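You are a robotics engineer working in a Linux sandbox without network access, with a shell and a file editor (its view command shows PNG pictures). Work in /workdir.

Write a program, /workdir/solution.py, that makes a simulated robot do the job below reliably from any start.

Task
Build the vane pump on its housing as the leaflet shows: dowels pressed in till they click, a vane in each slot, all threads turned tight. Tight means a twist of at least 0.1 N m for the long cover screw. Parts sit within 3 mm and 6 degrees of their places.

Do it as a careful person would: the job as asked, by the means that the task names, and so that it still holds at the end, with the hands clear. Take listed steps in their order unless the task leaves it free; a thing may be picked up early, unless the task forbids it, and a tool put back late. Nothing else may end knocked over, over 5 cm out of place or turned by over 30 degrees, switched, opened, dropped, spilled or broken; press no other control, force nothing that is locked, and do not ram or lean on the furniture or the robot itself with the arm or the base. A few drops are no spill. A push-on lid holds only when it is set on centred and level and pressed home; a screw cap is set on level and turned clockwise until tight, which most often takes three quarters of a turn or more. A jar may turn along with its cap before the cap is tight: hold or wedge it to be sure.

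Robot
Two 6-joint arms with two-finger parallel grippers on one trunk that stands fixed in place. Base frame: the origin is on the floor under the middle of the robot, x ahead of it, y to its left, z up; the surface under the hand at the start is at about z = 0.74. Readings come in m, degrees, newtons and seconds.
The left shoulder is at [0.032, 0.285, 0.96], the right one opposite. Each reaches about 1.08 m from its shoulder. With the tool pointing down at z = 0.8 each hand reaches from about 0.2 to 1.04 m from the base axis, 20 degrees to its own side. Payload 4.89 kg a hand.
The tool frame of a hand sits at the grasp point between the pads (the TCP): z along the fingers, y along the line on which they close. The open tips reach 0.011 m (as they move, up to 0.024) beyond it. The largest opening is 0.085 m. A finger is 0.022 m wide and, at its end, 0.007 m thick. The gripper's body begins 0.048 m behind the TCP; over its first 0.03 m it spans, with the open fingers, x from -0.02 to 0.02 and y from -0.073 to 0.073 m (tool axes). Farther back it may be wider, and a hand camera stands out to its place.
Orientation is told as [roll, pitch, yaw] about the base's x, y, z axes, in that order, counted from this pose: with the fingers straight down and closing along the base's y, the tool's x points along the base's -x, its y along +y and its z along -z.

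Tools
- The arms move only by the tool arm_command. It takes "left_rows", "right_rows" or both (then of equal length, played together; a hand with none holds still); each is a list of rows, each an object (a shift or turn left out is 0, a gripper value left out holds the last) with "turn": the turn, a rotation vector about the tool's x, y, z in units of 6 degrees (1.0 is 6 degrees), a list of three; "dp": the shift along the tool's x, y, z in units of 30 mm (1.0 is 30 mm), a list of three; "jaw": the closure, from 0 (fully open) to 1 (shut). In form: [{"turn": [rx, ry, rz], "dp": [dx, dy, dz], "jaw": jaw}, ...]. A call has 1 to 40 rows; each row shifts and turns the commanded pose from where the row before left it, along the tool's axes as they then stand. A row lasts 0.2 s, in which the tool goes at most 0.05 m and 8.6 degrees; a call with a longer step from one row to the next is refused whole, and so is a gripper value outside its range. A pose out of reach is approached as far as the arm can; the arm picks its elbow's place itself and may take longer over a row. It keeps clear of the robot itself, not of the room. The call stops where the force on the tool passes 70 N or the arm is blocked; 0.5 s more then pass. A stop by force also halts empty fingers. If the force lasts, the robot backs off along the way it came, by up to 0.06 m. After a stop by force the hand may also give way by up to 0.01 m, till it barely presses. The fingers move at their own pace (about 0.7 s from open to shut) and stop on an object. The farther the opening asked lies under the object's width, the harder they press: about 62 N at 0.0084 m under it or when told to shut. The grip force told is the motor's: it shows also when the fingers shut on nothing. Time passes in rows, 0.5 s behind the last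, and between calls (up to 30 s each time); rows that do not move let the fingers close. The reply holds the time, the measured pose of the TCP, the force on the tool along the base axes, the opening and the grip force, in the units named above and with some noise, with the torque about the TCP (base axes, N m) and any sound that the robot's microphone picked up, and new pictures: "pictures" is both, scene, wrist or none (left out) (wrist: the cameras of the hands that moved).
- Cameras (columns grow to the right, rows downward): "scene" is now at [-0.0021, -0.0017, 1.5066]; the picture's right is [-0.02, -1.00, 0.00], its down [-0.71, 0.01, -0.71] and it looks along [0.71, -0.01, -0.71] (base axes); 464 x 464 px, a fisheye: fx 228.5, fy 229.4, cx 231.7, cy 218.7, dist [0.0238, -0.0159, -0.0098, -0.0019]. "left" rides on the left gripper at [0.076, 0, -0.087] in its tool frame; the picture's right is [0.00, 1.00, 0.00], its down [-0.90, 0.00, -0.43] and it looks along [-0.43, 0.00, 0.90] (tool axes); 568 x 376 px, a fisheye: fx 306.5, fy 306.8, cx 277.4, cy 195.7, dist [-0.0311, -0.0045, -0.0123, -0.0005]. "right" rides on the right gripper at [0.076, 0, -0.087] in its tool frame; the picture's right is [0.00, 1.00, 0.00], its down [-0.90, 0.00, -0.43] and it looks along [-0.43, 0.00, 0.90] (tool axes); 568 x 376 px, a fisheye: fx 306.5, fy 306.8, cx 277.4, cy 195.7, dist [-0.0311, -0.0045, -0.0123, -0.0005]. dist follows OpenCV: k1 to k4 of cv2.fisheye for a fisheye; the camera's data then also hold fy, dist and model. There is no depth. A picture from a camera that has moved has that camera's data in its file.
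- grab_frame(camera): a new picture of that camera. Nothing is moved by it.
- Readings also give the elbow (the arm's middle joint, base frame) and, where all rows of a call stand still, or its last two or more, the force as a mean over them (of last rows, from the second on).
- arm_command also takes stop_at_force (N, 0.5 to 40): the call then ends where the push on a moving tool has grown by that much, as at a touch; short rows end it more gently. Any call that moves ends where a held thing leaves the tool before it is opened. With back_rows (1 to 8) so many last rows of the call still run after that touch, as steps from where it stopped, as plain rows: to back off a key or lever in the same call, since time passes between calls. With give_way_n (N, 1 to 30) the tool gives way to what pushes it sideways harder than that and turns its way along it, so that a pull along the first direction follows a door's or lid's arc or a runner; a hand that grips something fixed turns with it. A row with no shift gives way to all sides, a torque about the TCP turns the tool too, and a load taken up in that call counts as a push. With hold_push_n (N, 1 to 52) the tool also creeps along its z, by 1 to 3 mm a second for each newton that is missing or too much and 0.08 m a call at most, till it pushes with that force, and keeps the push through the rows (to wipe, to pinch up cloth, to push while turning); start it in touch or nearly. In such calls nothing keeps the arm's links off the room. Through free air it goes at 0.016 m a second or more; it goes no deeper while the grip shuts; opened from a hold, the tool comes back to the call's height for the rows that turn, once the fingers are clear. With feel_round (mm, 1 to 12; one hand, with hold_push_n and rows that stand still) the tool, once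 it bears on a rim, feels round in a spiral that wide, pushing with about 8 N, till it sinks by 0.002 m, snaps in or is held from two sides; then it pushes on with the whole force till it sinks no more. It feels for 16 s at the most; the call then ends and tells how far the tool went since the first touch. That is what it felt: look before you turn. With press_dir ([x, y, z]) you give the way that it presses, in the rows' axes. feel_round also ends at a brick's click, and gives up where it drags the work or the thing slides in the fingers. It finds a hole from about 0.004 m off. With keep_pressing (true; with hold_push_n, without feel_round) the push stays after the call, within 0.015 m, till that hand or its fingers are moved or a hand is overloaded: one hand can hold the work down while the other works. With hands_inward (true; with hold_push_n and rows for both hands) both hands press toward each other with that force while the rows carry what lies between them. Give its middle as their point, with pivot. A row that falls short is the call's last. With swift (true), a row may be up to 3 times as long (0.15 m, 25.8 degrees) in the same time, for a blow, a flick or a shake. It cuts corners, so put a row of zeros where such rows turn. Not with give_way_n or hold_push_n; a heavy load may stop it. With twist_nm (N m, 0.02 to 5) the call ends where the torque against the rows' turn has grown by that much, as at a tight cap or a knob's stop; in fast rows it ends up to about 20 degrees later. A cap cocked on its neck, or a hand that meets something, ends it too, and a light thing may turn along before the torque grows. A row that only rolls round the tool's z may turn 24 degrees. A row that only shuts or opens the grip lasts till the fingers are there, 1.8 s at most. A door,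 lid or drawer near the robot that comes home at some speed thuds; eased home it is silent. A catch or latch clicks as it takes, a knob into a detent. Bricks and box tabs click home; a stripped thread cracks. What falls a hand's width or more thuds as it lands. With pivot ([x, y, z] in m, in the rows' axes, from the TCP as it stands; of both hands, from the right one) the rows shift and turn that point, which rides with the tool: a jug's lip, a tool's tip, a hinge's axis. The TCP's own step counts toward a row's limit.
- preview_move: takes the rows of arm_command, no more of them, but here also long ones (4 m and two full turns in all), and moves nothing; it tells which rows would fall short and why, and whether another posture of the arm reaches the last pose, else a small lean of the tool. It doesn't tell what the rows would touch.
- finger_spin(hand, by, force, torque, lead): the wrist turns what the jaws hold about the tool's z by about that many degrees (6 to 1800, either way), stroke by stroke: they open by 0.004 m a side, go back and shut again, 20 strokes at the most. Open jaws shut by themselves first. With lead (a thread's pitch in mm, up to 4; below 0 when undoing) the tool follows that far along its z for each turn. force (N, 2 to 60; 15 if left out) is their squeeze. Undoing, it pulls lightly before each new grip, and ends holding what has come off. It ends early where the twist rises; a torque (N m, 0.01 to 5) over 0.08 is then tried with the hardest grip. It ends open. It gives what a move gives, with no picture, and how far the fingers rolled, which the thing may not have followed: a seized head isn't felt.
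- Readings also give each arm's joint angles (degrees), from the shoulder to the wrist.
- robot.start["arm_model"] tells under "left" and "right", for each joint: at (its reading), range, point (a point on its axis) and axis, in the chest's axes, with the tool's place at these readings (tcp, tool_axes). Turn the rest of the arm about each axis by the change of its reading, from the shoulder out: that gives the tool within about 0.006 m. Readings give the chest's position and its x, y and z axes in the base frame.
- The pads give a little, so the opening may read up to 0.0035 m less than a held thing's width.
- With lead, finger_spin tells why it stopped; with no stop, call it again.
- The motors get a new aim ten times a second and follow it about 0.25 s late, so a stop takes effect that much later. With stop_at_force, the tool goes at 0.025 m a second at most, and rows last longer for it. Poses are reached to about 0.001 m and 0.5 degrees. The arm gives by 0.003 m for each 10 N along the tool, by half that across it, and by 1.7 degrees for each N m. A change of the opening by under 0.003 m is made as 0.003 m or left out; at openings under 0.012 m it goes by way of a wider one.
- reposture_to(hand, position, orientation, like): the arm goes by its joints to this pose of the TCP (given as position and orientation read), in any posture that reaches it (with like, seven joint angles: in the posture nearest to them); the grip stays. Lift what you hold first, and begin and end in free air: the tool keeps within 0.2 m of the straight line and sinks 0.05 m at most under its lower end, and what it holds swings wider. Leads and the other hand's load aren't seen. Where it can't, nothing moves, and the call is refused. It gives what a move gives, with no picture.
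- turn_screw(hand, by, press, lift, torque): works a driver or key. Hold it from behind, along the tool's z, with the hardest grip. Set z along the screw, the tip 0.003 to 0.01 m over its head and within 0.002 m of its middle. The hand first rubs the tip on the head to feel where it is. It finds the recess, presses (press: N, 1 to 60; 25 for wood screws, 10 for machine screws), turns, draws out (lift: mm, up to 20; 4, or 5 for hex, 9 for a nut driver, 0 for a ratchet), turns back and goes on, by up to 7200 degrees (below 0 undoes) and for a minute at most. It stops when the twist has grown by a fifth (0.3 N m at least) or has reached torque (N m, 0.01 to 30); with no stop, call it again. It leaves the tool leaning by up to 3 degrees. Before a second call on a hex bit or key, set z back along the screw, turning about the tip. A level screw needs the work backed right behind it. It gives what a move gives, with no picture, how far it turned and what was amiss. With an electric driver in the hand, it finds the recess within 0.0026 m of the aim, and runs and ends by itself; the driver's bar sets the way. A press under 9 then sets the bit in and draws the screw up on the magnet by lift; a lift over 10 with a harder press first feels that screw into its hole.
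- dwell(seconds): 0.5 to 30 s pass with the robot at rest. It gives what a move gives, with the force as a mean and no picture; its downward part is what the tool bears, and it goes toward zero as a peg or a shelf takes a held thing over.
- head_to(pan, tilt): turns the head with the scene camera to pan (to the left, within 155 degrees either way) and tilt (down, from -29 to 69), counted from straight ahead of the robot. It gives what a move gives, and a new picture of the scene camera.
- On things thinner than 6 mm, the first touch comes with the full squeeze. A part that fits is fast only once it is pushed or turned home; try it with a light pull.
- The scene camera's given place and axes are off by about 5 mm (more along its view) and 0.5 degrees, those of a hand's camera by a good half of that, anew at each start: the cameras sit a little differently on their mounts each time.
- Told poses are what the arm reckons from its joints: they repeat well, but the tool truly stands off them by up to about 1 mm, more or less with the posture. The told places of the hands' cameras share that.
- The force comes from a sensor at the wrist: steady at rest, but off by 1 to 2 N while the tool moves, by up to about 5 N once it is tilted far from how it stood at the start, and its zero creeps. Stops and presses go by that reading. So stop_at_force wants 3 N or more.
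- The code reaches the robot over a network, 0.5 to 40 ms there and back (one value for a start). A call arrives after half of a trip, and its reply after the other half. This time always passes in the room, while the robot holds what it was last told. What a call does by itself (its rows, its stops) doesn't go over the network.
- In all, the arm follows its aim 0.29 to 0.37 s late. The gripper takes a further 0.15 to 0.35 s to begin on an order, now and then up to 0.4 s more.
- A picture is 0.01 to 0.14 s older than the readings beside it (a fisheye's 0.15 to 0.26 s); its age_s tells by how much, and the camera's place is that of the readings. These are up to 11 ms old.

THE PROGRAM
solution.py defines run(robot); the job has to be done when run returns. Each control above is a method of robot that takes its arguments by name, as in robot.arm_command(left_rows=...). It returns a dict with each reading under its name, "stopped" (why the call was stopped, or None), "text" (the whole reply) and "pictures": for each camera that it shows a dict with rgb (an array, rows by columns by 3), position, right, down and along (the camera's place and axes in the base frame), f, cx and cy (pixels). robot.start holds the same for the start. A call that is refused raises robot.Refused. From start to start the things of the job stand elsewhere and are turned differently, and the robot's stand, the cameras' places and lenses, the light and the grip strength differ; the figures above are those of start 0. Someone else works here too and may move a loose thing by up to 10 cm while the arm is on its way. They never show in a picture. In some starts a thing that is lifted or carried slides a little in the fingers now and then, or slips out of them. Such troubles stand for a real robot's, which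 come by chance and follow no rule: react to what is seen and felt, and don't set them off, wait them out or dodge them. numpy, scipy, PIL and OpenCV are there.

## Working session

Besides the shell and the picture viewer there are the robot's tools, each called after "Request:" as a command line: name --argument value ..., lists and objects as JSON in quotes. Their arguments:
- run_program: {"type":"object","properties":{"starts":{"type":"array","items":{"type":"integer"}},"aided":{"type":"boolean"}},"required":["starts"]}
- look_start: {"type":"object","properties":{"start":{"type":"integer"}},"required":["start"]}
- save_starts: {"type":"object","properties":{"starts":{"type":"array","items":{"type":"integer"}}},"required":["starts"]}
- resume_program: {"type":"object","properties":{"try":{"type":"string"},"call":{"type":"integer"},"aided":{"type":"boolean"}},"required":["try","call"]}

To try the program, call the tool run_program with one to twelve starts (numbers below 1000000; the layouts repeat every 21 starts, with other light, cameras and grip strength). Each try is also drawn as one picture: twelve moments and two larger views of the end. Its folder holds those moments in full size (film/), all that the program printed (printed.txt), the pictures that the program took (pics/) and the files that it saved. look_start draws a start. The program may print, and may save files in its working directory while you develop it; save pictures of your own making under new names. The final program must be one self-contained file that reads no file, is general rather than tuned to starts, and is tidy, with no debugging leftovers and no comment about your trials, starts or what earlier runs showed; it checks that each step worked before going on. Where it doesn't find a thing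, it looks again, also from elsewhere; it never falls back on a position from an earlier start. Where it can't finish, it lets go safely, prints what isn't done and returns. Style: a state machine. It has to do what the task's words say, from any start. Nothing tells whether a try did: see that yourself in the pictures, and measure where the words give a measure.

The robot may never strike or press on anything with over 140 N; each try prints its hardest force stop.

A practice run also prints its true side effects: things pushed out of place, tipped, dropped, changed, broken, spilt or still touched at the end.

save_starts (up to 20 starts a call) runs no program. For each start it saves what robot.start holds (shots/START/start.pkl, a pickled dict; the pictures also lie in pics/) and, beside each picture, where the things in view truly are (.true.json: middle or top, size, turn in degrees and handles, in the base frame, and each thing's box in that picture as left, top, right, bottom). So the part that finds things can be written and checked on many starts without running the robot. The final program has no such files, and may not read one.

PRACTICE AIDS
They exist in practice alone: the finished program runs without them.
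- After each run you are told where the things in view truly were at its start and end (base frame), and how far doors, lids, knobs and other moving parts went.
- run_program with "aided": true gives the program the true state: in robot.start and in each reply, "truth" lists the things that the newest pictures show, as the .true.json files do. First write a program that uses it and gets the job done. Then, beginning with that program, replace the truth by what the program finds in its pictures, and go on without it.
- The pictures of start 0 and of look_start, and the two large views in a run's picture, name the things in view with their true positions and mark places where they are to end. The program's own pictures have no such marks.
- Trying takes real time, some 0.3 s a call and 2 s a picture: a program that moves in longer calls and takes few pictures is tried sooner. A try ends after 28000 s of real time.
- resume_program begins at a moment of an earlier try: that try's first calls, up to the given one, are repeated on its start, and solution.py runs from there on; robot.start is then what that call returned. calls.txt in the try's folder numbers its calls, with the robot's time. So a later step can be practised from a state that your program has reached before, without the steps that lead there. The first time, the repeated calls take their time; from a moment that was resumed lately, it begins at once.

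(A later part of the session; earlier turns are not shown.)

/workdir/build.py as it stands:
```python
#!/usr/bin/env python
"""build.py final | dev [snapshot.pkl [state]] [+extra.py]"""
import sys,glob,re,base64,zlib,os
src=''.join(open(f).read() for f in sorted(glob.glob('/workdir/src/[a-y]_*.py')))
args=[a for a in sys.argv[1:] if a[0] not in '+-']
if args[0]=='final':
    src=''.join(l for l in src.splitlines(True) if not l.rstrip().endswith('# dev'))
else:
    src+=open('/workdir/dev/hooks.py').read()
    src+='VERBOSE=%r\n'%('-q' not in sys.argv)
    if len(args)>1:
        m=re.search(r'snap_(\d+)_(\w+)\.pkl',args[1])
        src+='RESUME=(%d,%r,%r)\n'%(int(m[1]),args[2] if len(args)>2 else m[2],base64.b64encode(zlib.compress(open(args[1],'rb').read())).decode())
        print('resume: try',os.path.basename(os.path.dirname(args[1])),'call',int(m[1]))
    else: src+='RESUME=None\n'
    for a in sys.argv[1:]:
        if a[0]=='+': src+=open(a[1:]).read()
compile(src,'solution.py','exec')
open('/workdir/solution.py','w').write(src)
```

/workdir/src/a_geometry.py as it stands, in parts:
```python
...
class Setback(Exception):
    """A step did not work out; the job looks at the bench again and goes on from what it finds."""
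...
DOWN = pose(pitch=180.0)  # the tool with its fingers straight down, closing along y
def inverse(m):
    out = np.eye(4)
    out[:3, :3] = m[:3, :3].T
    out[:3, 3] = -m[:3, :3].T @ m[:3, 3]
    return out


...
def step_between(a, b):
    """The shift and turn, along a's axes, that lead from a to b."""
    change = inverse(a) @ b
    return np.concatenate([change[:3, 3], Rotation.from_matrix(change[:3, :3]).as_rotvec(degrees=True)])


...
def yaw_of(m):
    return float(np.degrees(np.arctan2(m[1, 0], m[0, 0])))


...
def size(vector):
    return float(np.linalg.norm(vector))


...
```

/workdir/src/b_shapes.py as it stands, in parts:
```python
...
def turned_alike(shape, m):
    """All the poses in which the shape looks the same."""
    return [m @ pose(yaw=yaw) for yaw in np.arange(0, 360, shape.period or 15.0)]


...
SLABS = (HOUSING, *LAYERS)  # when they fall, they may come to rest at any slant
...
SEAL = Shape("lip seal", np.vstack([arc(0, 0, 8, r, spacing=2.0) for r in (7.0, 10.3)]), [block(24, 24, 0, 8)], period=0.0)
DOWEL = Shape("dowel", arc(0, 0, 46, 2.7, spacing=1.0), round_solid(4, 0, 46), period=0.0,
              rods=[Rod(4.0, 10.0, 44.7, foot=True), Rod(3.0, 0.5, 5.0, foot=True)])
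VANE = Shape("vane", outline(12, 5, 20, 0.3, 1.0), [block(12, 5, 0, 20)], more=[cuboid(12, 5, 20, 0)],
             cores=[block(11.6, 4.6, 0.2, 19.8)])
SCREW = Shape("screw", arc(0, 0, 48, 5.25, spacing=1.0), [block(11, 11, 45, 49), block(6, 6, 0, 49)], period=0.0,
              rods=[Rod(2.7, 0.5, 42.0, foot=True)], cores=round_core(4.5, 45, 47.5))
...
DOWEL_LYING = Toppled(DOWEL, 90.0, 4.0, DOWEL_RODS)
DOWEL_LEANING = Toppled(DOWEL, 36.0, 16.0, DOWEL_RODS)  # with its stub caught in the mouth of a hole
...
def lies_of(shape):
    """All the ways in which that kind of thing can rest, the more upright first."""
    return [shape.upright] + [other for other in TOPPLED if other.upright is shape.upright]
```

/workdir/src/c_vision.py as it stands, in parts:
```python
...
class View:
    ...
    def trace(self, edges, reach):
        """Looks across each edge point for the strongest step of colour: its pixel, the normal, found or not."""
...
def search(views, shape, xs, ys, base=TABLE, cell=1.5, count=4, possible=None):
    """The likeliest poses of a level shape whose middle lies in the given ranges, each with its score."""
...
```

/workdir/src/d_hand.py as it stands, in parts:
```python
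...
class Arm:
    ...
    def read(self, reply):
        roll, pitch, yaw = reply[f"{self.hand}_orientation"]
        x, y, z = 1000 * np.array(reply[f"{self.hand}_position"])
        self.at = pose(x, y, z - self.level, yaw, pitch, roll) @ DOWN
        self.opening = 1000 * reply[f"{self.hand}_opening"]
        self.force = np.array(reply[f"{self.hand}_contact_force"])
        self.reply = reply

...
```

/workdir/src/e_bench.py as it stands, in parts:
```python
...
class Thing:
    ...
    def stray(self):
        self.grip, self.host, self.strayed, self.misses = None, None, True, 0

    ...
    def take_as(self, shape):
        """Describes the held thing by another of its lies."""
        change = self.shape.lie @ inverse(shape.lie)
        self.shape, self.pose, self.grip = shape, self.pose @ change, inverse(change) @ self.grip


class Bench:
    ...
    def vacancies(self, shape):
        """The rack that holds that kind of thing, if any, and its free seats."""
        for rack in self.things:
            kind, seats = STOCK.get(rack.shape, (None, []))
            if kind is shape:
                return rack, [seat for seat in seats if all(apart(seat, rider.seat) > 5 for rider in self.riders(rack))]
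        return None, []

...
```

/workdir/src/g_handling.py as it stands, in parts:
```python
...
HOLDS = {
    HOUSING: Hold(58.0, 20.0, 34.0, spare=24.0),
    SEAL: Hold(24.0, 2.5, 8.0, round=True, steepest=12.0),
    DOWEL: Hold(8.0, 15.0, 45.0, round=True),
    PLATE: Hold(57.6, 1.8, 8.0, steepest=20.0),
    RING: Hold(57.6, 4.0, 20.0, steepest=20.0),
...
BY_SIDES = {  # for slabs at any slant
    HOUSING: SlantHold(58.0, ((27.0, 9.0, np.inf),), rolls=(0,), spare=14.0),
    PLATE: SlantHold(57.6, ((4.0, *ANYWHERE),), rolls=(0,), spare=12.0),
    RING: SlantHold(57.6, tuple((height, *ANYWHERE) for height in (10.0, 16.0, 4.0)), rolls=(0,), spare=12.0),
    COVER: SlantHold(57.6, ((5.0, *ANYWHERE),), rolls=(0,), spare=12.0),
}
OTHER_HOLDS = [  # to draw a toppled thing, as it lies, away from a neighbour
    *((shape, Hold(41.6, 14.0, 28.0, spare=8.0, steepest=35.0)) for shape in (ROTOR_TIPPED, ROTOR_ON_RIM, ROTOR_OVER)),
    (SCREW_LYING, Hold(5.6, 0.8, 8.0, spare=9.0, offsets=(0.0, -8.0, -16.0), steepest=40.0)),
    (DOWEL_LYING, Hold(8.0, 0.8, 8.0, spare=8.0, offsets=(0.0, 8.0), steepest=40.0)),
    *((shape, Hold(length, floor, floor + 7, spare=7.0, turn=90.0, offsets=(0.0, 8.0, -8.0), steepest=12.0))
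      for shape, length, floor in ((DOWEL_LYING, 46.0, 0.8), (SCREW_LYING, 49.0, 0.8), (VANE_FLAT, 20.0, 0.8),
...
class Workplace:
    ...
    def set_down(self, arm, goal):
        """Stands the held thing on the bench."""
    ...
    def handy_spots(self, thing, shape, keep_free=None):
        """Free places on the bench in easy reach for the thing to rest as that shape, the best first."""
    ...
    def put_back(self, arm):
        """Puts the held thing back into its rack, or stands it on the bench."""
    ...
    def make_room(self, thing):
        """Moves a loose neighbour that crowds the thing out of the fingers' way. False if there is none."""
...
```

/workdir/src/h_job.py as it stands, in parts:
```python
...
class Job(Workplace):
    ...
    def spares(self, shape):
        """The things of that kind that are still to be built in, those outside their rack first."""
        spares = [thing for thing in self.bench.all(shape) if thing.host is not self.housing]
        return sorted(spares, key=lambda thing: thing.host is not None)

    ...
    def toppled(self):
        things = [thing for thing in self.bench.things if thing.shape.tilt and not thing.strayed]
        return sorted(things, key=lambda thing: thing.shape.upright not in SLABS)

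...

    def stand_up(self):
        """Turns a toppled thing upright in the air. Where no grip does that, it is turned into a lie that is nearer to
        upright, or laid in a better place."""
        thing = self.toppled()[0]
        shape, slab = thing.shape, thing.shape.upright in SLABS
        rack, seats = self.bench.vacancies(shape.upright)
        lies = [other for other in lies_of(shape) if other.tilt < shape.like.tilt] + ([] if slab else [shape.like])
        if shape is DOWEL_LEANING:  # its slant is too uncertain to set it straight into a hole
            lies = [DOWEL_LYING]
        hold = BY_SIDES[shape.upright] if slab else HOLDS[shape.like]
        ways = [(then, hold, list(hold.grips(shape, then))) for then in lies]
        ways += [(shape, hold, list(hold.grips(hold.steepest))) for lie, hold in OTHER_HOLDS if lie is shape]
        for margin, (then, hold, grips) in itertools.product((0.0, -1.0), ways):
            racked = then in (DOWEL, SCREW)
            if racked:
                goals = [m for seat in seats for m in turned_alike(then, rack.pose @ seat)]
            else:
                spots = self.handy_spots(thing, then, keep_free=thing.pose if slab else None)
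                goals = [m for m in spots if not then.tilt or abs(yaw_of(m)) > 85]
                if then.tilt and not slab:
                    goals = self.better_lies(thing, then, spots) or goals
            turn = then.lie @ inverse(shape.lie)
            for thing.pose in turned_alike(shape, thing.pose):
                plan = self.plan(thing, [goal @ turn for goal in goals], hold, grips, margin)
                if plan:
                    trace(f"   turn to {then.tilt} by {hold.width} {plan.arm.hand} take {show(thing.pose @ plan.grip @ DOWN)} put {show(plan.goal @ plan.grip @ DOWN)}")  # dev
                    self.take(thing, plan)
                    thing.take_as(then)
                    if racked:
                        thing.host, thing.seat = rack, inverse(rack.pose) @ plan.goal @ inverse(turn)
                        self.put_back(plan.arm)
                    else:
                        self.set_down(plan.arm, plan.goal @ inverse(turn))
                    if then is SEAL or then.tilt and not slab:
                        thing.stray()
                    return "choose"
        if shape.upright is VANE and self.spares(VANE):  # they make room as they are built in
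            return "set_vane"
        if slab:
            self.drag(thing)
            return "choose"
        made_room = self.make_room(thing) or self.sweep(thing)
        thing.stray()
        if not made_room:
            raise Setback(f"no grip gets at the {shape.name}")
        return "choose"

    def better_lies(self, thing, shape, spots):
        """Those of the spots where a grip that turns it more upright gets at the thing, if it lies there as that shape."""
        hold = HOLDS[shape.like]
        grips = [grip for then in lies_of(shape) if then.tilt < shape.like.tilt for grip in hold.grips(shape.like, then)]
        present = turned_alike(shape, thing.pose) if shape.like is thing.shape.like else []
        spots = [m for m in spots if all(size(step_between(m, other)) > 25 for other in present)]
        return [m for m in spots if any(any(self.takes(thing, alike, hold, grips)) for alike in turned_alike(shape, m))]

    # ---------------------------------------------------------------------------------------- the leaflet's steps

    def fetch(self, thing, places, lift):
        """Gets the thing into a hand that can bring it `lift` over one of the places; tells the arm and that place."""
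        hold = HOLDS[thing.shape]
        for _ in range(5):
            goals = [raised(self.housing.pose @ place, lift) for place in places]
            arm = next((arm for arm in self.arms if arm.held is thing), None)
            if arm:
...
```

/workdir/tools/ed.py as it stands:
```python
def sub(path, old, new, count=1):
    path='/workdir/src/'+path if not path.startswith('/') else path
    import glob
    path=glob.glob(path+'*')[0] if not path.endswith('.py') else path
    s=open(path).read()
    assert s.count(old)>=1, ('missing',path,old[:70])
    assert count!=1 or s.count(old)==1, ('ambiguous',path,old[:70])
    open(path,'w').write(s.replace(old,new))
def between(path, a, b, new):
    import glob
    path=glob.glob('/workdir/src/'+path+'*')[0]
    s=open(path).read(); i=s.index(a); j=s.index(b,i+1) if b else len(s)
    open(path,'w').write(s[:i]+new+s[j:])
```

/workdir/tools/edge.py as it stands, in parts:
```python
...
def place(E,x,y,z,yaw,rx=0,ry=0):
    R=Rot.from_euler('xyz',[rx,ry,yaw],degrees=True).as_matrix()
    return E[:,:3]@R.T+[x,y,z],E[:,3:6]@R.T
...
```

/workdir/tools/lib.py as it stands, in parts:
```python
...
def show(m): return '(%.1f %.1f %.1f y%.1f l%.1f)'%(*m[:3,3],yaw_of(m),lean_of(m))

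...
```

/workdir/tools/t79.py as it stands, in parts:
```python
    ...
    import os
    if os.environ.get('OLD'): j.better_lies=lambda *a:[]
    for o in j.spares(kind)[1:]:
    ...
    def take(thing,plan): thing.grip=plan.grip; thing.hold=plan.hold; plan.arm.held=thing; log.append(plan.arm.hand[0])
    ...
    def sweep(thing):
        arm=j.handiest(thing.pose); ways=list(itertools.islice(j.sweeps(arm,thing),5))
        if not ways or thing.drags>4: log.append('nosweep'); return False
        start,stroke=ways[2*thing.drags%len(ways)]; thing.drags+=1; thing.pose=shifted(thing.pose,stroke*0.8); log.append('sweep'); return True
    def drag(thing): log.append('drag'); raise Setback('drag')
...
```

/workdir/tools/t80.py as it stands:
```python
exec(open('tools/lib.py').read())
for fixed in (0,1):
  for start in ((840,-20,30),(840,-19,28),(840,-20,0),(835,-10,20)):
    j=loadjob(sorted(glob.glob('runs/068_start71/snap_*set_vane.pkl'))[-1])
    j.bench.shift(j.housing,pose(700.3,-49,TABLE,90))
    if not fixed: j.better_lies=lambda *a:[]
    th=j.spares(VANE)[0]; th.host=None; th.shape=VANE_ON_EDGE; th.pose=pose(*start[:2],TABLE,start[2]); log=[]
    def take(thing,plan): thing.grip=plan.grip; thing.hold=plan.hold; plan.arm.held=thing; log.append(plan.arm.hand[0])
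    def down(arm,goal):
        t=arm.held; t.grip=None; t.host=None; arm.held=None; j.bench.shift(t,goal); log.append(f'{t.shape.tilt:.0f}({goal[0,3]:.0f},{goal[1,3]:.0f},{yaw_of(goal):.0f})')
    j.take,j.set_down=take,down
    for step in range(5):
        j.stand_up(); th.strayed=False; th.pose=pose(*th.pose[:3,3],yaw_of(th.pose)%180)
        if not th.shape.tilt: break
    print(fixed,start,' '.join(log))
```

```bash
cd /workdir && rm -rf src_old10 && cp -r src src_old10 && ls runs/074_start81/snap_05* | head -8; (OMP_NUM_THREADS=1 timeout 700 python tools/t79.py 3 480 screw dowel seal rotor screw > /tmp/c0.txt 2>&1 &) ; ./build.py dev runs/074_start81/snap_0521_stand_up.pkl -q; tail -5 solution.py | cut -c1-150; grep -n "^ 5[012]" runs/074_start81/log.txt | tail -12 | cut -c1-200
```

```text
runs/074_start81/snap_0500_set_screw.pkl
runs/074_start81/snap_0509_find_stray.pkl
runs/074_start81/snap_0509_recover.pkl
runs/074_start81/snap_0521_find_stray.pkl
runs/074_start81/snap_0521_recover.pkl
runs/074_start81/snap_0521_stand_up.pkl
runs/074_start81/snap_0554_find_stray.pkl
runs/074_start81/snap_0554_recover.pkl
resume: try 074_start81 call 521
    trace(f"      lies {_S['n']}: " + "; ".join(f"{s.tilt:.0f} ({m.pose[0,3]:.0f} {m.pose[1,3]:.0f} {m.pose[2,3]:.0f} y{yaw_of(m.pose):.0f}) {m.suppor
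          + f" truth {[t for t in d['truth'] if t[2] > 3 or kind not in (VANE, DOWEL, SCREW)]}")
    return r
VERBOSE=False
RESUME=(521,'stand_up','eJzMvQ9432dd792N/YMh7EjVKYrVqwhDTqgSZAFJfoWSEYIh6xa61kCTtGmzJV2ytFnWEJrQdmOTqvVQdCA8lsOjTo9o/fPIPCqJPjwqKFoVfUAR6x9gIMfVf+dMny
305: 507 #272    gripped screw opening 10.7 46.7 N off [-0.55  0.    0.81  0.    0.2   0.  ] F [0.4 0.5 0. ]
306: 508 #272 -- DROP screw row 0 of 10
307: 509 #272 !! set_screw: the screw has left the fingers
308: 509 #272 == recover  t=862 cpu=52
309: 509 #272 == find_stray  t=862 cpu=52
310: 515 #289       lies 7: 87 (871 -188 740 y134) 0.74; 87 (883 -200 740 y-48) 0.63; 87 (881 -199 740 y132) 0.60 truth [([879, -200, 744], 55.0, 86)]
311: 521 #293       lies 8: 87 (880 -199 740 y-49) 0.63; 87 (869 -187 740 y132) 0.44; 87 (880 -199 740 y135) 0.36 truth [([879, -200, 744], 55.0, 86)]
312: 521 #293    FOUND toppled screw 86.8 [ 879.7 -198.7  744.1] yaw -49 host None truth [([879, -200, 744], 55.0, 86)]
313: 521 #293 == stand_up  t=892 cpu=62
314: 521 #293 !! stand_up: no grip gets at the toppled screw
315: 521 #293 == recover  t=892 cpu=66
316: 521 #293 == find_stray  t=892 cpu=66
```

Request:
resume_program --try "074_start81" --call 521 --aided true

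```text
start 81: the program ran to its end; ended at 1328 s after 164 calls; force stops 0; side effects: none; picture: runs/077_start81/film.png
truly, at the start (base frame, m): vane pump housing middle [0.862, 0.065, 0.757], turned 42.0 degrees; lip seal middle [0.694, -0.126, 0.744], turned -16.0 degrees; bronze port plate middle [0.756, 0.305, 0.744], turned 132.0 degrees; cam ring middle [0.95, 0.273, 0.75], turned -78.0 degrees; slotted rotor middle [1.042, 0.445, 0.765], turned 53.0 degrees; carbon vane middle [0.84, -0.08, 0.754], turned 0.0 degrees; carbon vane middle [0.84, -0.12, 0.754], turned 0.0 degrees; carbon vane middle [0.84, -0.16, 0.754], turned 0.0 degrees; carbon vane middle [0.88, -0.08, 0.754], turned 0.0 degrees; carbon vane middle [0.88, -0.12, 0.754], turned 0.0 degrees; carbon vane middle [0.88, -0.16, 0.754], turned 0.0 degrees; vane pump cover middle [0.694, 0.121, 0.752], turned -106.0 degrees; stepped dowel middle [0.87, 0.358, 0.776], turned -90.0 degrees; stepped dowel middle [0.87, 0.324, 0.776], turned -90.0 degrees; long cover screw middle [0.87, -0.23, 0.768], turned -90.0 degrees; long cover screw middle [0.87, -0.27, 0.768], turned -90.0 degrees
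truly, at the end (base frame, m): vane pump housing middle [0.712, -0.03, 0.757], turned 0.0 degrees; lip seal middle [0.712, -0.03, 0.77], turned -16.0 degrees; bronze port plate middle [0.712, -0.03, 0.778], turned -180.0 degrees; cam ring middle [0.712, -0.03, 0.792], turned 0.0 degrees; slotted rotor middle [0.712, -0.03, 0.788], turned 3.0 degrees; carbon vane middle [0.697, -0.03, 0.792], turned 2.0 degrees; carbon vane middle [0.705, -0.043, 0.792], turned 62.0 degrees; carbon vane middle [0.704, -0.018, 0.792], turned -58.0 degrees; carbon vane middle [0.72, -0.043, 0.792], turned 122.0 degrees; carbon vane middle [0.718, -0.017, 0.792], turned -118.0 degrees; carbon vane middle [0.726, -0.029, 0.792], turned -177.0 degrees; vane pump cover middle [0.712, -0.03, 0.814], turned -179.0 degrees; stepped dowel middle [0.678, -0.014, 0.787], turned 50.0 degrees; stepped dowel middle [0.746, -0.046, 0.787], turned -46.0 degrees; long cover screw middle [0.749, -0.026, 0.792], turned 100.0 degrees; long cover screw middle [0.675, -0.034, 0.792], turned -34.0 degrees
The pump is built.
```

```bash
cd /workdir; grep -v "settle\|over \[\|in hand\|pump \[\|locate" runs/077_start81/log.txt | head -48 | cut -c1-190; cat /tmp/c0.txt | cut -c1-230
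```

```text
 521 #-1  == stand_up  t=0 cpu=1
 521 #-1     sweep (841.6 -198.7 766.2 y90.0 l22.0) by [82.  0.  0.] of 1
 526 #-1     swept [19.  -0.3 -0.3] F [-0.5  0.  -0.1]
 527 #-1  == find_stray  t=925 cpu=20
 533 #17        lies 1: 87 (885 -199 740 y-51) 0.72; 87 (876 -188 740 y131) 0.71; 87 (885 -199 740 y130) 0.60 truth [([884, -200, 744], 53.0, 86)]
 539 #19        lies 2: 87 (885 -199 740 y-51) 0.52; 87 (874 -186 740 y130) 0.52; 87 (884 -198 740 y130) 0.41 truth [([884, -200, 744], 53.0, 86)]
 545 #23        lies 3: 87 (884 -199 740 y-52) 0.58; 87 (874 -187 740 y129) 0.50; 87 (885 -199 740 y128) 0.34 truth [([884, -200, 744], 53.0, 86)]
 545 #23     FOUND toppled screw 86.8 [ 884.5 -198.9  744.1] yaw -52 host None truth [([884, -200, 744], 53.0, 86)]
 545 #23  == stand_up  t=974 cpu=33
 545 #23     sweep (843.5 -194.9 767.7 y0.0 l22.0) by [82.  0.  0.] of 1
 550 #23     swept [38.3  0.4  1.8] F [-0.1 -0.5  0.9]
 551 #23  == find_stray  t=1013 cpu=54
 557 #39        lies 4: 87 (886 -187 740 y131) 0.72; 87 (896 -199 740 y131) 0.56; 87 (898 -201 740 y-50) 0.55 truth [([895, -199, 744], 41.0, 86)]
 563 #42        lies 5: 87 (895 -198 740 y-50) 0.60; 87 (884 -186 740 y133) 0.49; 87 (895 -198 740 y131) 0.38 truth [([895, -199, 744], 41.0, 86)]
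 563 #42     FOUND toppled screw 86.8 [ 895.3 -198.2  744.2] yaw -50 host None truth [([895, -199, 744], 41.0, 86)]
 563 #42  == stand_up  t=1045 cpu=65
 563 #42     turn to 86.8 by 10.5 right take (909.7 -215.2 767.9 y-49.9 l20.0) put (782.3 -260.0 767.8 y0.0 l20.0)
 570 #42     gripped toppled screw opening 10.5 46.8 N off [ 0.19  0.   -0.02 -0.   -0.1  -0.  ] F [0.2 0.  0.8]
 574 #42     ?? MOVED vane by [-0. -1.  0.] at [0.72, -0.043, 0.792] yaw 122.0 tilt 180
 576 #42  == find_stray  t=1078 cpu=67
 582 #53        lies 6: 87 (764 -260 740 y1) 0.61; 87 (761 -260 740 y-179) 0.55; 87 (678 -71 747 y-177) 0.42 truth [([760, -260, 744], 91.0, 86)]
 588 #54        lies 7: 87 (760 -260 740 y0) 0.63; 87 (761 -260 740 y179) 0.37; 87 (776 -260 740 y0) 0.22 truth [([760, -260, 744], 91.0, 86)]
 588 #54     FOUND toppled screw 86.8 [ 760.1 -259.7  743.9] yaw 0 host None truth [([760, -260, 744], 91.0, 86)]
 588 #54  == stand_up  t=1107 cpu=76
 588 #54     turn to 0.0 by 10.5 right take (784.3 -259.5 767.6 y0.5 l24.0) put (848.3 -229.3 794.0 y0.3 l62.8)
 592 #54     gripped toppled screw opening 10.5 47.4 N off [ 0.18  0.   -0.   -0.    0.2  -0.  ] F [1.1 0.4 0.2]
 605 #61  == set_screw  t=1142 cpu=76
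 605 #61     plan right take (870.5 -229.2 810.6 y0.3 l0.0) put (749.1 -24.9 840.6 y15.5 l0.0)
 612 #63     gripped screw opening 10.5 46.7 N off [-0.5   0.    0.21  0.    0.2  -0.  ] F [ 0.6 -0.1  0.4]
 622 #78  == set_screw  t=1170 cpu=77
 622 #78     plan right take (870.6 -269.1 810.6 y-50.1 l0.0) put (675.2 -33.3 840.6 y25.4 l0.0)
 630 #80     gripped screw opening 10.7 46.4 N off [ 0.18  0.    0.11  0.    0.3  -0.  ] F [1.5 0.4 0.1]
 644 #95  == tighten  t=1208 cpu=77
 644 #95     plan right take (851.3 -369.4 948.6 y0.0 l0.0) put (749.5 -24.5 1030.6 y15.7 l0.0)
 650 #97     gripped driver opening 42.5 47.3 N off [ 0.49 -0.   -0.09  0.   -0.   -0.  ] F [1.2 0.8 0.3]
 658 #112       [turn_screw] the twist has grown heard: click | turned: 0.0
 660 #119 == tighten  t=1258 cpu=78
 666 #134       [turn_screw] the twist has grown heard: click | turned: 0.0
 668 #141 == return_driver  t=1292 cpu=79
 684 #157 == finish  t=1325 cpu=79
 685 #157 == done  t=1328 cpu=79
ok 26 066_start62/snap_0125_set_seal.pkl 180.0 (768.4 -51.1 740.0 y10.1 l0.0) l  seal90(700,140,0) l  seal90(700,140,-30) l  seal90(700,160,0) l  seal90(700,160,-30) l  seal0(700,180,-150) 5s
ok 81 074_start77/snap_0086_set_seal.pkl 180.0 (828.4 82.7 740.0 y121.7 l0.0) l  seal180(840,-20,90) r  seal90(840,-20,60) r  seal90(820,-20,90) l  seal0(820,-20,-90) 7s
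stuck 84 068_start72/snap_0390_set_screw.pkl 86.8 (1015.8 -376.0 740.0 y56.2 l0.0) nosweep 16s
ok 86 068_start75/snap_0089_set_seal.pkl 180.0 (965.2 -51.9 740.0 y8.9 l0.0) r  seal180(840,20,30) l  seal90(840,20,-60) l  seal90(800,120,30) l  seal0(800,120,-120) 5s
ok 169 068_start68/snap_0519_set_screw.pkl 86.8 (861.9 -116.2 740.0 y15.0 l0.0) r screw87(860,-60,60) r screw87(840,-20,90) l screw87(840,-60,90) r rack 8s
ok 170 066_start61/snap_0143_set_dowel.pkl 90.0 (952.3 173.1 740.0 y-19.1 l0.0) l dowel90(820,360,0) l dowel90(800,380,0) l dowel90(780,380,30) l rack 9s
ok 171 074_start77/snap_0086_set_seal.pkl 180.0 (793.0 198.1 740.0 y-129.9 l0.0) l  seal90(780,220,0) l  seal90(760,200,0) l  seal90(760,200,-30) l  seal0(760,220,-120) 4s
stuck 189 068_start74/snap_0382_set_screw.pkl 86.8 (891.2 -312.4 740.0 y-60.5 l0.0) nosweep 20s
ok 211 068_start65/snap_0109_set_seal.pkl 180.0 (744.2 117.5 740.0 y-100.0 l0.0) l  seal90(760,160,0) l  seal90(760,160,-30) l  seal90(760,160,0) l  seal90(760,160,-30) l  seal0(780,160,90) 5s
ok 221 071_start81/snap_0086_set_seal.pkl 90.0 (668.2 -91.6 740.0 y4.4 l0.0) r  seal90(720,-160,0) r  seal90(700,-160,30) r  seal90(720,-160,0) r  seal90(720,-160,30) r  seal90(720,-180,0) r  seal90(720,-180,30) r  seal0(720,-200,
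loop 241 068_start69/snap_0077_set_seal.pkl 90.0 (763.2 -59.4 740.0 y27.7 l0.0) r  seal90(840,-20,90) r  seal90(840,-20,60) r  seal90(840,-20,90) r  seal90(840,-20,60) r  seal90(840,-20,90) r  seal90(840,-20,60) r  seal90(840,-20,
loop 246 068_start73/snap_0084_set_seal.pkl 180.0 (852.8 -119.6 740.0 y52.1 l0.0) r  seal90(780,-180,0) r  seal90(760,-180,30) r  seal90(780,-180,0) r  seal90(760,-180,30) r  seal90(780,-180,0) r  seal90(760,-180,30) r  seal90(780
ok 256 074_start86/snap_0085_set_seal.pkl 90.0 (726.8 160.8 740.0 y-4.0 l0.0) l  seal90(720,180,-30) l  seal90(720,200,0) l  seal90(720,180,-30) l  seal0(720,180,-90) 4s
[(('dowel', 'ok'), 48), (('rotor', 'ok'), 51), (('screw', 'ok'), 100), (('screw', 'stuck'), 2), (('seal', 'loop'), 2), (('seal', 'ok'), 51)]
```

```bash
cd /workdir && python - <<'E'
exec(open('tools/ed.py').read())
between('h','    def stand_up(self):','    # ---------------------------------------------------------------------------------------- the leaflet','''    def stand_up(self):
        """Turns a toppled thing upright in the air. Where no grip does that, it is turned into a lie that is nearer to
        upright, or laid in a better place."""
        thing = self.toppled()[0]
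        shape, slab = thing.shape, thing.shape.upright in SLABS
        lies = [other for other in lies_of(shape) if other.tilt < shape.like.tilt] + ([] if slab else [shape.like])
        if shape is DOWEL_LEANING:  # its slant is too uncertain to set it straight into a hole
            lies = [DOWEL_LYING]
        hold = BY_SIDES[shape.upright] if slab else HOLDS[shape.like]
        ways = [(then, hold, list(hold.grips(shape, then))) for then in lies]
        ways += [(shape, hold, list(hold.grips(hold.steepest))) for lie, hold in OTHER_HOLDS if lie is shape]
        for margin, (then, hold, grips) in itertools.product((0.0, -1.0), ways):
            places = self.resting_places(thing, then)
            plan = self.plan_turn(thing, then, places, hold, grips, margin)
            if plan and then.tilt and not slab:
                better = [m for m in places if self.would_rise(thing, then, m)]
                plan = self.plan_turn(thing, then, better, hold, grips, margin)
                plan = plan or self.plan_turn(thing, then, places, hold, grips, margin)
            if plan:
                trace(f"   turn to {then.tilt} by {hold.width} {plan.arm.hand} take {show(thing.pose @ plan.grip @ DOWN)} put {show(plan.goal @ plan.grip @ DOWN)}")  # dev
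                self.turn_over(thing, then, plan)
                return "choose"
        if shape.upright is VANE and self.spares(VANE):  # they make room as they are built in
            return "set_vane"
        if slab:
            self.drag(thing)
            return "choose"
        made_room = self.make_room(thing) or self.sweep(thing)
        thing.stray()
        if not made_room:
            raise Setback(f"no grip gets at the {shape.name}")
        return "choose"

    def resting_places(self, thing, then):
        """Where a toppled thing may be put down as the shape `then`."""
        if then in (DOWEL, SCREW):
            rack, seats = self.bench.vacancies(then)
            return [m for seat in seats for m in turned_alike(then, rack.pose @ seat)]
        spots = self.handy_spots(thing, then, keep_free=thing.pose if then.upright in SLABS else None)
        return [m for m in spots if not then.tilt or abs(yaw_of(m)) > 85]

    def plan_turn(self, thing, then, places, hold, grips, margin=0.0):
        """The easiest way to get a toppled thing to rest as the shape `then` in one of the places, or None."""
        goals = [m @ then.lie @ inverse(thing.shape.lie) for m in places]
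        for thing.pose in turned_alike(thing.shape, thing.pose) if goals else ():
            plan = self.plan(thing, goals, hold, grips, margin)
            if plan:
                return plan
        return None

    def would_rise(self, thing, shape, m):
        """Whether the thing could be turned more upright if it lay there as that shape, and not as it does now."""
        if shape is thing.shape and any(size(step_between(m, now)) < 15 for now in turned_alike(shape, thing.pose)):
            return False
        hold, present = HOLDS[shape], (thing.shape, thing.pose)
        thing.shape, thing.pose = shape, m
        rises = any(self.plan_turn(thing, then, self.resting_places(thing, then), hold, list(hold.grips(shape, then)))
                    for then in lies_of(shape) if then.tilt < shape.tilt)
        thing.shape, thing.pose = present
        return rises

    def turn_over(self, thing, then, plan):
        """Takes a toppled thing and puts it down as the shape `then`. Where it may roll or tip, it is looked for anew."""
        goal = plan.goal @ thing.shape.lie @ inverse(then.lie)
        self.take(thing, plan)
        thing.take_as(then)
        if then in (DOWEL, SCREW):
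            thing.host = self.bench.vacancies(then)[0]
            thing.seat = inverse(thing.host.pose) @ goal
            self.put_back(plan.arm)
        else:
            self.set_down(plan.arm, goal)
        if then is SEAL or then.tilt and then.upright not in SLABS:
            thing.stray()

''')
for f in ('tools/t79.py','tools/t80.py'):
    s=open(f).read().replace("j.better_lies=lambda *a:[]","j.would_rise=lambda *a:False"); open(f,'w').write(s)
E
sed -n '/^class Toppled/,/^def turned_alike/p' src/b_shapes.py | head -30; OMP_NUM_THREADS=1 timeout 500 python tools/t80.py 2>&1 | tail -21 | cut -c1-220
(OMP_NUM_THREADS=1 timeout 500 python tools/t79.py 3 240 seal rotor seal dowel screw > /tmp/c0.txt 2>&1 &) ;(OMP_NUM_THREADS=1 timeout 500 python tools/t79.py 2 240 vane > /tmp/c1.txt 2>&1 &) 
for r in 83 86; do echo == $r; grep -E "lies|FOUND|!!|DROP|turn to" runs/074_start$r/log.txt | tail -32 | cut -c1-175; done
```

```text
class Toppled(Shape):
    """A shape that has fallen over, its middle that `high`. Its frame lies on the bench under the middle, and `lie` is
    the upright shape's pose in that frame: without `roll` it fell the way of x."""

    def __init__(self, upright, pitch, high, rods=(), spin=0.0, period=360.0, roll=0.0):
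        slope = pose(pitch=pitch, roll=roll)
        lie = raised(slope, high) @ pose(z=-upright.height / 2, yaw=spin)
        cores = [core for rod in rods for core in round_core(rod.radius, rod.bottom + 0.3, rod.top)] or upright.cores
        self.lines = [] if rods else [edges_at(lie, upright.edges)]
        self.rods = [replace(rod, frame=lie) for rod in rods]
        cores, above = [core.at(lie) for core in cores], np.array([0.1, 0.1, 2000.0])
        face = self.seen_from(above)
        face = face[(np.abs(face[:, 5]) < 0.85) & ~np.any([core.hides(above, face[:, :3]) for core in cores], 0)]
        step = min(high / 2, 6.0)
        face[:, 2], face[:, 5] = high + step * np.round((face[:, 2] - high) / step), 0.0
        face[:, 3:] /= np.linalg.norm(face[:, 3:], axis=1, keepdims=True)
        solids = [box.at(lie) for box in upright.solids]
        super().__init__(f"toppled {upright.name}", face, solids, period, [], self.rods, cores)
        self.upright, self.lie, self.slope, self.tilt = upright, lie, slope, max(round(lean_of(lie), 1), 0.1)
        self.like = self  # the lie that it is handled like

    def seen_from(self, eye):
        return np.vstack(self.lines + [rod.outline(eye) for rod in self.rods])


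def turned_alike(shape, m):
0 (840, -20, 30) r 90(840,-20,-150) r 90(840,-20,-150) r 90(840,-20,-150) r 90(840,-20,-150) r 90(840,-20,-150)
0 (840, -19, 28) r 90(840,-20,-150) r 90(840,-20,-150) r 90(840,-20,-150) r 90(840,-20,-150) r 90(840,-20,-150)
0 (840, -20, 0) r 90(840,-20,-150) r 90(840,-20,-150) r 90(840,-20,-150) r 90(840,-20,-150) r 90(840,-20,-150)
0 (835, -10, 20) r 90(840,-20,-150) r 90(840,-20,-150) r 90(840,-20,-150) r 90(840,-20,-150) r 90(840,-20,-150)
1 (840, -20, 30) r 90(840,-20,-120) r 0(820,-20,60)
1 (840, -19, 28) r 90(840,-20,-120) r 0(820,-20,60)
1 (840, -20, 0) r 90(840,-20,-120) r 0(820,-20,60)
1 (835, -10, 20) r 90(840,-20,-120) r 0(820,-20,60)
== 83
 532 #258       lies 11: 180 (702 -108 747 y0) 0.17; 87 (707 -98 747 y89) 0.12; 180 (704 -104 747 y0) 0.04 truth [([841, -339, 750], -174.0, 71)]
 532 #258    FOUND toppled screw 86.8 [ 860.2 -359.5  744.1] yaw 171 host None truth [([841, -339, 750], -174.0, 71)]
 532 #258    turn to 0.0 by 10.5 right take (828.9 -354.5 766.5 y-9.1 l44.0) put (875.1 -360.0 801.4 y75.3 l42.8)
 536 #258 !! stand_up: the toppled screw is in the fingers' way
 563 #282       lies 12: 87 (845 -338 740 y75) 0.88; 87 (844 -338 740 y-103) 0.63; 87 (841 -351 740 y73) 0.57 truth [([841, -339, 750], -174.0, 72)]
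 569 #286       lies 13: 87 (842 -337 740 y80) 0.67; 87 (842 -337 740 y-101) 0.34; 87 (834 -351 740 y81) 0.29 truth [([841, -339, 750], -174.0, 72)]
 569 #286    FOUND toppled screw 86.8 [ 842.1 -337.4  744.1] yaw 80 host None truth [([841, -339, 750], -174.0, 72)]
 569 #286    turn to 86.8 by 5.6 right take (840.6 -345.3 765.3 y79.7 l0.0) put (740.0 -352.0 765.4 y-90.0 l0.0)
 586 #294       lies 14: 87 (741 -360 740 y-90) 0.57; 87 (741 -358 740 y90) 0.55; 180 (738 -340 740 y0) 0.46 truth [([740, -358, 744], 4.0, 86)]
 592 #294       lies 15: 87 (741 -361 740 y-89) 0.41; 87 (740 -361 740 y91) 0.29; 87 (740 -347 740 y-88) 0.26 truth [([740, -358, 744], 4.0, 86)]
 598 #294       lies 16: 87 (741 -355 740 y-90) 0.44; 180 (739 -340 740 y0) 0.39; 180 (738 -338 740 y0) 0.35 truth [([740, -358, 744], 4.0, 86)]
 598 #294 !! find_stray: the screw is not found
 625 #326       lies 17: 87 (741 -361 740 y-90) 0.68; 87 (741 -359 740 y90) 0.62; 87 (1140 295 740 y88) 0.55 truth [([740, -358, 744], 4.0, 86)]
 631 #327       lies 18: 87 (740 -361 740 y-90) 0.41; 87 (740 -360 740 y91) 0.33; 0 (739 -362 740 y-0) 0.24 truth [([740, -358, 744], 4.0, 86)]
 638 #327       lies 19: 87 (1139 288 740 y-97) 0.49; 87 (1140 291 740 y88) 0.43; 87 (1140 304 740 y-95) 0.40 truth [([740, -358, 744], 4.0, 86)]
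 643 #327       lies 20:  truth []
 643 #327       lies 21:  truth []
 643 #327    FOUND toppled screw 86.8 [1139.1  288.1  744.2] yaw -97 host None truth [([870, -420, 768], -90.0, 0)]
 643 #327 !! stand_up: no grip gets at the toppled screw
 650 #331       lies 22: 87 (1139 292 740 y89) 0.35; 87 (1137 257 740 y-95) 0.35; 87 (1139 288 740 y-95) 0.32 truth []
 656 #331       lies 23: 87 (1140 298 740 y90) 0.43; 87 (1140 297 740 y-94) 0.42; 87 (1139 282 740 y89) 0.40 truth []
 662 #331       lies 24:  truth []
 662 #331 !! find_stray: the screw is not found
 689 #356       lies 25: 87 (741 -361 740 y-91) 0.69; 87 (741 -359 740 y90) 0.60; 87 (1143 294 740 y75) 0.49 truth [([740, -358, 744], 4.0, 86)]
 695 #356       lies 26: 87 (740 -361 740 y-90) 0.38; 87 (740 -360 740 y91) 0.32; 87 (735 -347 740 y-87) 0.23 truth [([740, -358, 744], 4.0, 86)]
 702 #356       lies 27: 87 (1139 288 740 y-96) 0.47; 87 (1139 290 740 y89) 0.42; 87 (1140 304 740 y-95) 0.38 truth [([740, -358, 744], 4.0, 86)]
 702 #356       lies 28:  truth [([740, -358, 744], 4.0, 86)]
 707 #356       lies 29:  truth []
 707 #356    FOUND toppled screw 86.8 [1139.1  288.4  744.2] yaw -96 host None truth [([870, -420, 768], -90.0, 0)]
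 707 #356 !! stand_up: no grip gets at the toppled screw
 714 #360       lies 30: 87 (1139 288 740 y-94) 0.34; 87 (1140 292 740 y89) 0.33; 87 (1140 304 740 y-95) 0.32 truth []
 714 #360 !! find_stray: the screw is not found
== 86
 468 #233 !! set_screw: the screw has left the fingers
 474 #252       lies 5: 0 (857 -162 740 y-0) 0.45; 87 (683 -17 773 y97) 0.45; 0 (703 -29 747 y0) 0.41 truth [([868, -133, 744], -91.0, 86)]
 480 #253       lies 6: 180 (861 -168 772 y-0) 0.12; 0 (860 -172 772 y-0) -0.00; 180 (864 -168 772 y-0) -0.01 truth [([868, -133, 744], -91.0, 86)]
 486 #258       lies 7: 87 (675 -25 747 y-5) 0.26; 0 (676 -19 747 y-0) 0.21; 87 (675 -24 747 y178) 0.12 truth [([868, -133, 744], -91.0, 86)]
 492 #262       lies 8: 180 (690 -19 773 y-0) 0.15; 0 (710 -19 747 y0) 0.06; 180 (714 -27 747 y0) 0.06 truth [([868, -133, 744], -91.0, 86)]
 498 #264       lies 9: 180 (723 -26 747 y0) 0.15; 180 (725 -24 747 y0) 0.09; 0 (715 -29 747 y-0) 0.06 truth [([868, -133, 744], -91.0, 86)]
 498 #264 !! find_stray: the screw is not found
 525 #290       lies 10: 87 (869 -132 740 y0) 0.71; 87 (870 -133 740 y171) 0.63; 87 (857 -130 740 y168) 0.50 truth [([868, -133, 744], -91.0, 86)]
 531 #294       lies 11: 87 (871 -138 740 y-3) 0.25; 0 (883 -133 740 y0) 0.21; 87 (869 -138 740 y177) 0.21 truth [([868, -133, 744], -91.0, 86)]
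 538 #299       lies 12: 180 (689 91 773 y-0) 0.28; 87 (675 86 747 y7) 0.17; 87 (680 75 773 y-95) 0.17 truth [([868, -133, 744], -91.0, 86)]
 544 #301       lies 13: 180 (868 451 763 y0) 0.09; 87 (869 460 763 y-179) 0.08; 87 (870 444 763 y178) 0.04 truth [([868, -133, 744], -91.0, 86)]
 544 #301 !! find_stray: the screw is not found
 551 #319       lies 14: 87 (683 -17 773 y95) 0.47; 0 (857 -162 740 y-0) 0.44; 0 (702 -28 747 y0) 0.38 truth [([868, -133, 744], -91.0, 86)]
 557 #324       lies 15: 87 (675 -26 747 y-8) 0.28; 0 (676 -19 747 y-0) 0.20; 180 (688 -18 773 y-0) 0.18 truth [([868, -133, 744], -91.0, 86)]
 563 #325       lies 16: 180 (861 -168 772 y0) 0.16; 180 (864 -168 772 y0) 0.08; 0 (860 -170 772 y-0) 0.00 truth [([868, -133, 744], -91.0, 86)]
 569 #328       lies 17: 87 (704 -19 747 y-2) 0.28; 87 (704 -17 773 y-163) 0.14; 87 (703 -18 773 y19) 0.10 truth [([868, -133, 744], -91.0, 86)]
 575 #331       lies 18: 180 (860 -169 772 y0) 0.15; 0 (870 -180 744 y90) 0.11; 87 (856 -168 772 y83) 0.09 truth [([868, -133, 744], -91.0, 86)]
 575 #331 !! find_stray: the screw is not found
 602 #352       lies 19: 87 (869 -132 740 y0) 0.69; 87 (871 -132 740 y175) 0.56; 87 (855 -129 740 y168) 0.51 truth [([868, -133, 744], -91.0, 86)]
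 608 #356       lies 20: 0 (871 -135 740 y-0) 0.26; 87 (872 -137 740 y-1) 0.25; 87 (857 -137 740 y-2) 0.19 truth [([868, -133, 744], -91.0, 86)]
 614 #359       lies 21: 87 (867 -137 740 y-2) 0.25; 0 (868 -134 740 y0) 0.24; 87 (868 -137 740 y178) 0.23 truth [([868, -133, 744], -91.0, 86)]
 614 #359 !! find_stray: the screw is not found
 620 #378       lies 22: 87 (683 -18 773 y96) 0.45; 180 (726 -28 747 y0) 0.43; 0 (857 -162 740 y-0) 0.42 truth [([868, -133, 744], -91.0, 86)]
 626 #383       lies 23: 87 (675 -23 747 y1) 0.30; 0 (676 -19 747 y0) 0.17; 87 (675 -22 747 y-176) 0.13 truth [([868, -133, 744], -91.0, 86)]
 632 #385       lies 24: 180 (723 -26 747 y0) 0.17; 180 (719 -27 747 y-0) 0.13; 0 (713 -29 747 y0) 0.09 truth [([868, -133, 744], -91.0, 86)]
 638 #386       lies 25: 180 (861 -169 772 y-0) 0.07; 180 (863 -168 772 y0) 0.05; 87 (856 -177 772 y-105) -0.02 truth [([868, -133, 744], -91.0, 86)]
 644 #389       lies 26: 180 (888 -133 740 y0) 0.29; 87 (872 -137 740 y-1) 0.28; 87 (872 -138 740 y179) 0.17 truth [([868, -133, 744], -91.0, 86)]
 644 #389 !! find_stray: the screw is not found
 671 #413       lies 27: 87 (869 -132 740 y2) 0.63; 87 (854 -130 740 y168) 0.48; 180 (722 89 747 y-0) 0.35 truth [([868, -133, 744], -91.0, 86)]
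 677 #417       lies 28: 87 (868 -132 740 y-6) 0.66; 87 (868 -133 740 y176) 0.41; 0 (878 -129 740 y-0) 0.26 truth [([868, -133, 744], -91.0, 86)]
 677 #417    FOUND toppled screw 86.8 [ 867.8 -132.4  744.1] yaw -6 host None truth [([868, -133, 744], -91.0, 86)]
 677 #417 !! stand_up: no grip gets at the toppled screw
```

```bash
cd /workdir && cat > tools/t81.py <<'E'
import re,glob,ast,numpy as np
rows=[]
for f in sorted(glob.glob('runs/0[5-7]*_start*/log.txt')):
    if int(f[5:8])<58: continue
    wide=None; kind=''
    for l in open(f):
        if '== find_stray' in l: wide=None
        m=re.search(r'lies \d+: (.*) truth (\[.*\])',l)
        if not m: continue
        c=[(int(a),float(x),float(y),float(z),float(s)) for a,x,y,z,s in re.findall(r'(\d+) \((-?\d+) (-?\d+) (\d+) y-?\d+\) (-?[\d.]+)',m[1])]
        try: T=ast.literal_eval(m[2])
        except Exception: T=[]
        if wide is None: wide=c; WT=T; continue
        if not c: continue
        n=c[0]; w=[k for k in wide if np.hypot(k[1]-n[1],k[2]-n[2])<8 and k[0]==n[0]]
        TT=T+WT
        d=min([np.hypot(t[0][0]-n[1],t[0][1]-n[2]) for t in TT] or [-1])
        if w and n[4]<=0.45 and (n[4]+w[0][4])/2>0.40: rows.append((round((n[4]+w[0][4])/2,2),n[4],w[0][4],n[:4],round(d),f[5:16]))
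for r in sorted(rows,reverse=True): print(*r)
E
python tools/t81.py | head -50; sleep 170; cat /tmp/c0.txt /tmp/c1.txt | cut -c1-230
```

```text
0.61 0.44 0.78 (87, 876.0, -186.0, 740.0) 6 074_start76
0.56 0.45 0.67 (0, 839.0, -270.0, 744.0) 61 074_start82
0.55 0.45 0.65 (90, 804.0, 273.0, 740.0) 5 074_start83
0.55 0.41 0.68 (87, 740.0, -361.0, 740.0) 3 074_start83
0.53 0.45 0.6 (87, 741.0, -343.0, 740.0) 3 074_start77
0.53 0.38 0.69 (87, 740.0, -361.0, 740.0) 3 074_start83
0.52 0.4 0.63 (0, 879.0, -270.0, 744.0) 40 074_start82
0.51 0.44 0.57 (87, 741.0, -355.0, 740.0) 3 074_start83
0.51 0.42 0.59 (87, 720.0, -405.0, 740.0) 3 074_start77
0.49 0.41 0.57 (87, 741.0, -361.0, 740.0) 3 074_start83
0.48 0.42 0.54 (180, 740.0, -321.0, 740.0) 19 074_start77
0.48 0.37 0.59 (87, 721.0, -398.0, 740.0) 4 074_start77
0.48 0.25 0.71 (87, 871.0, -138.0, 740.0) 6 074_start86
0.47 0.25 0.69 (87, 867.0, -137.0, 740.0) 4 074_start86
0.43 0.35 0.51 (90, 719.0, -63.0, 773.0) -1 066_start54
0.43 0.31 0.55 (0, 890.0, -161.0, 744.0) -1 066_start54
0.42 0.3 0.54 (90, 722.0, -27.0, 802.0) -1 066_start54
0.42 0.28 0.55 (0, 890.0, -161.0, 744.0) -1 066_start54
0.41 0.29 0.52 (90, 720.0, -75.0, 773.0) -1 068_start68
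```

```bash
cd /workdir; cat /tmp/c0.txt /tmp/c1.txt | cut -c1-230; pgrep -fa t79 | head; cmp solution.py final_075.py | head -1; sed -n '/def find_stray/,/def found_slab/p' src/h_job.py
```

```text
[(('dowel', 'ok'), 12), (('rotor', 'ok'), 13), (('screw', 'ok'), 13), (('seal', 'ok'), 25)]
ok 60 066_start60/snap_0565_set_vane.pkl 90.0 (932.8 -163.4 740.0 y-102.9 l0.0) sweep sweep sweep sweep r  vane90(760,-220,90) r vane0(760,-240,0) 35s
ok 64 068_start68/snap_0459_set_vane.pkl 90.0 (920.4 -288.3 740.0 y-141.9 l0.0) sweep r vane0(800,-300,0) 9s
[(('vane', 'ok'), 64)]
solution.py final_075.py differ: byte 27647, line 598
    def find_stray(self):
        """Looks for a thing round where it was last known to be; if that has failed, all over the bench."""
        thing = self.strays()[0]
        kind, ring = thing.shape.upright, self.bench.one(RING)
        thing.searches += 1
        if thing.searches == 3 and kind in (SEAL, DOWEL) and ring and ring.stands:  # it may lie in the ring's bore
            thing.pose = ring.pose
            self.draw_near(ring, keep_free=ring.pose)
        if thing.searches % 2:
            views = self.views_round(pose(*thing.pose[:2, 3], TABLE + kind.height), WIDE_LOOKS)
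            area = around(thing.pose, 220.0)
        else:
            self.survey()
            self.take_stock()
            views, area = sum(self.overview, []), (BENCH_X, BENCH_Y)
        tried, sightings = [], []
        for guess, shape in likely_lies(views, kind, *area, self.bench):
            if len(tried) < 4 and guess.support > 0.35 and all(apart(guess.pose, m) > 14 for m in tried):
                tried.append(guess.pose)
                top = max(box.at(guess.pose).lattice(1e4)[:, 2].max() for box in shape.solids)
                close = self.views_round(pose(*guess.pose[:2, 3], top), NEAR_LOOKS)
                sightings += likely_lies(close, kind, *around(guess.pose, 14.0), self.bench)[:1]
                if sightings and sightings[-1][0].support > 0.55:
                    break
        for match, shape in sorted(sightings, key=lambda entry: -entry[0].support):
            if match.support > 0.45:
                if kind in SLABS:
                    return self.found_slab(thing, kind, match.pose)
                return self.found(thing, shape, pose(*match.pose[:3, 3], yaw_of(match.pose)))
        raise Setback(f"the {kind.name} is not found")

    def found_slab(self, thing, kind, m):
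```

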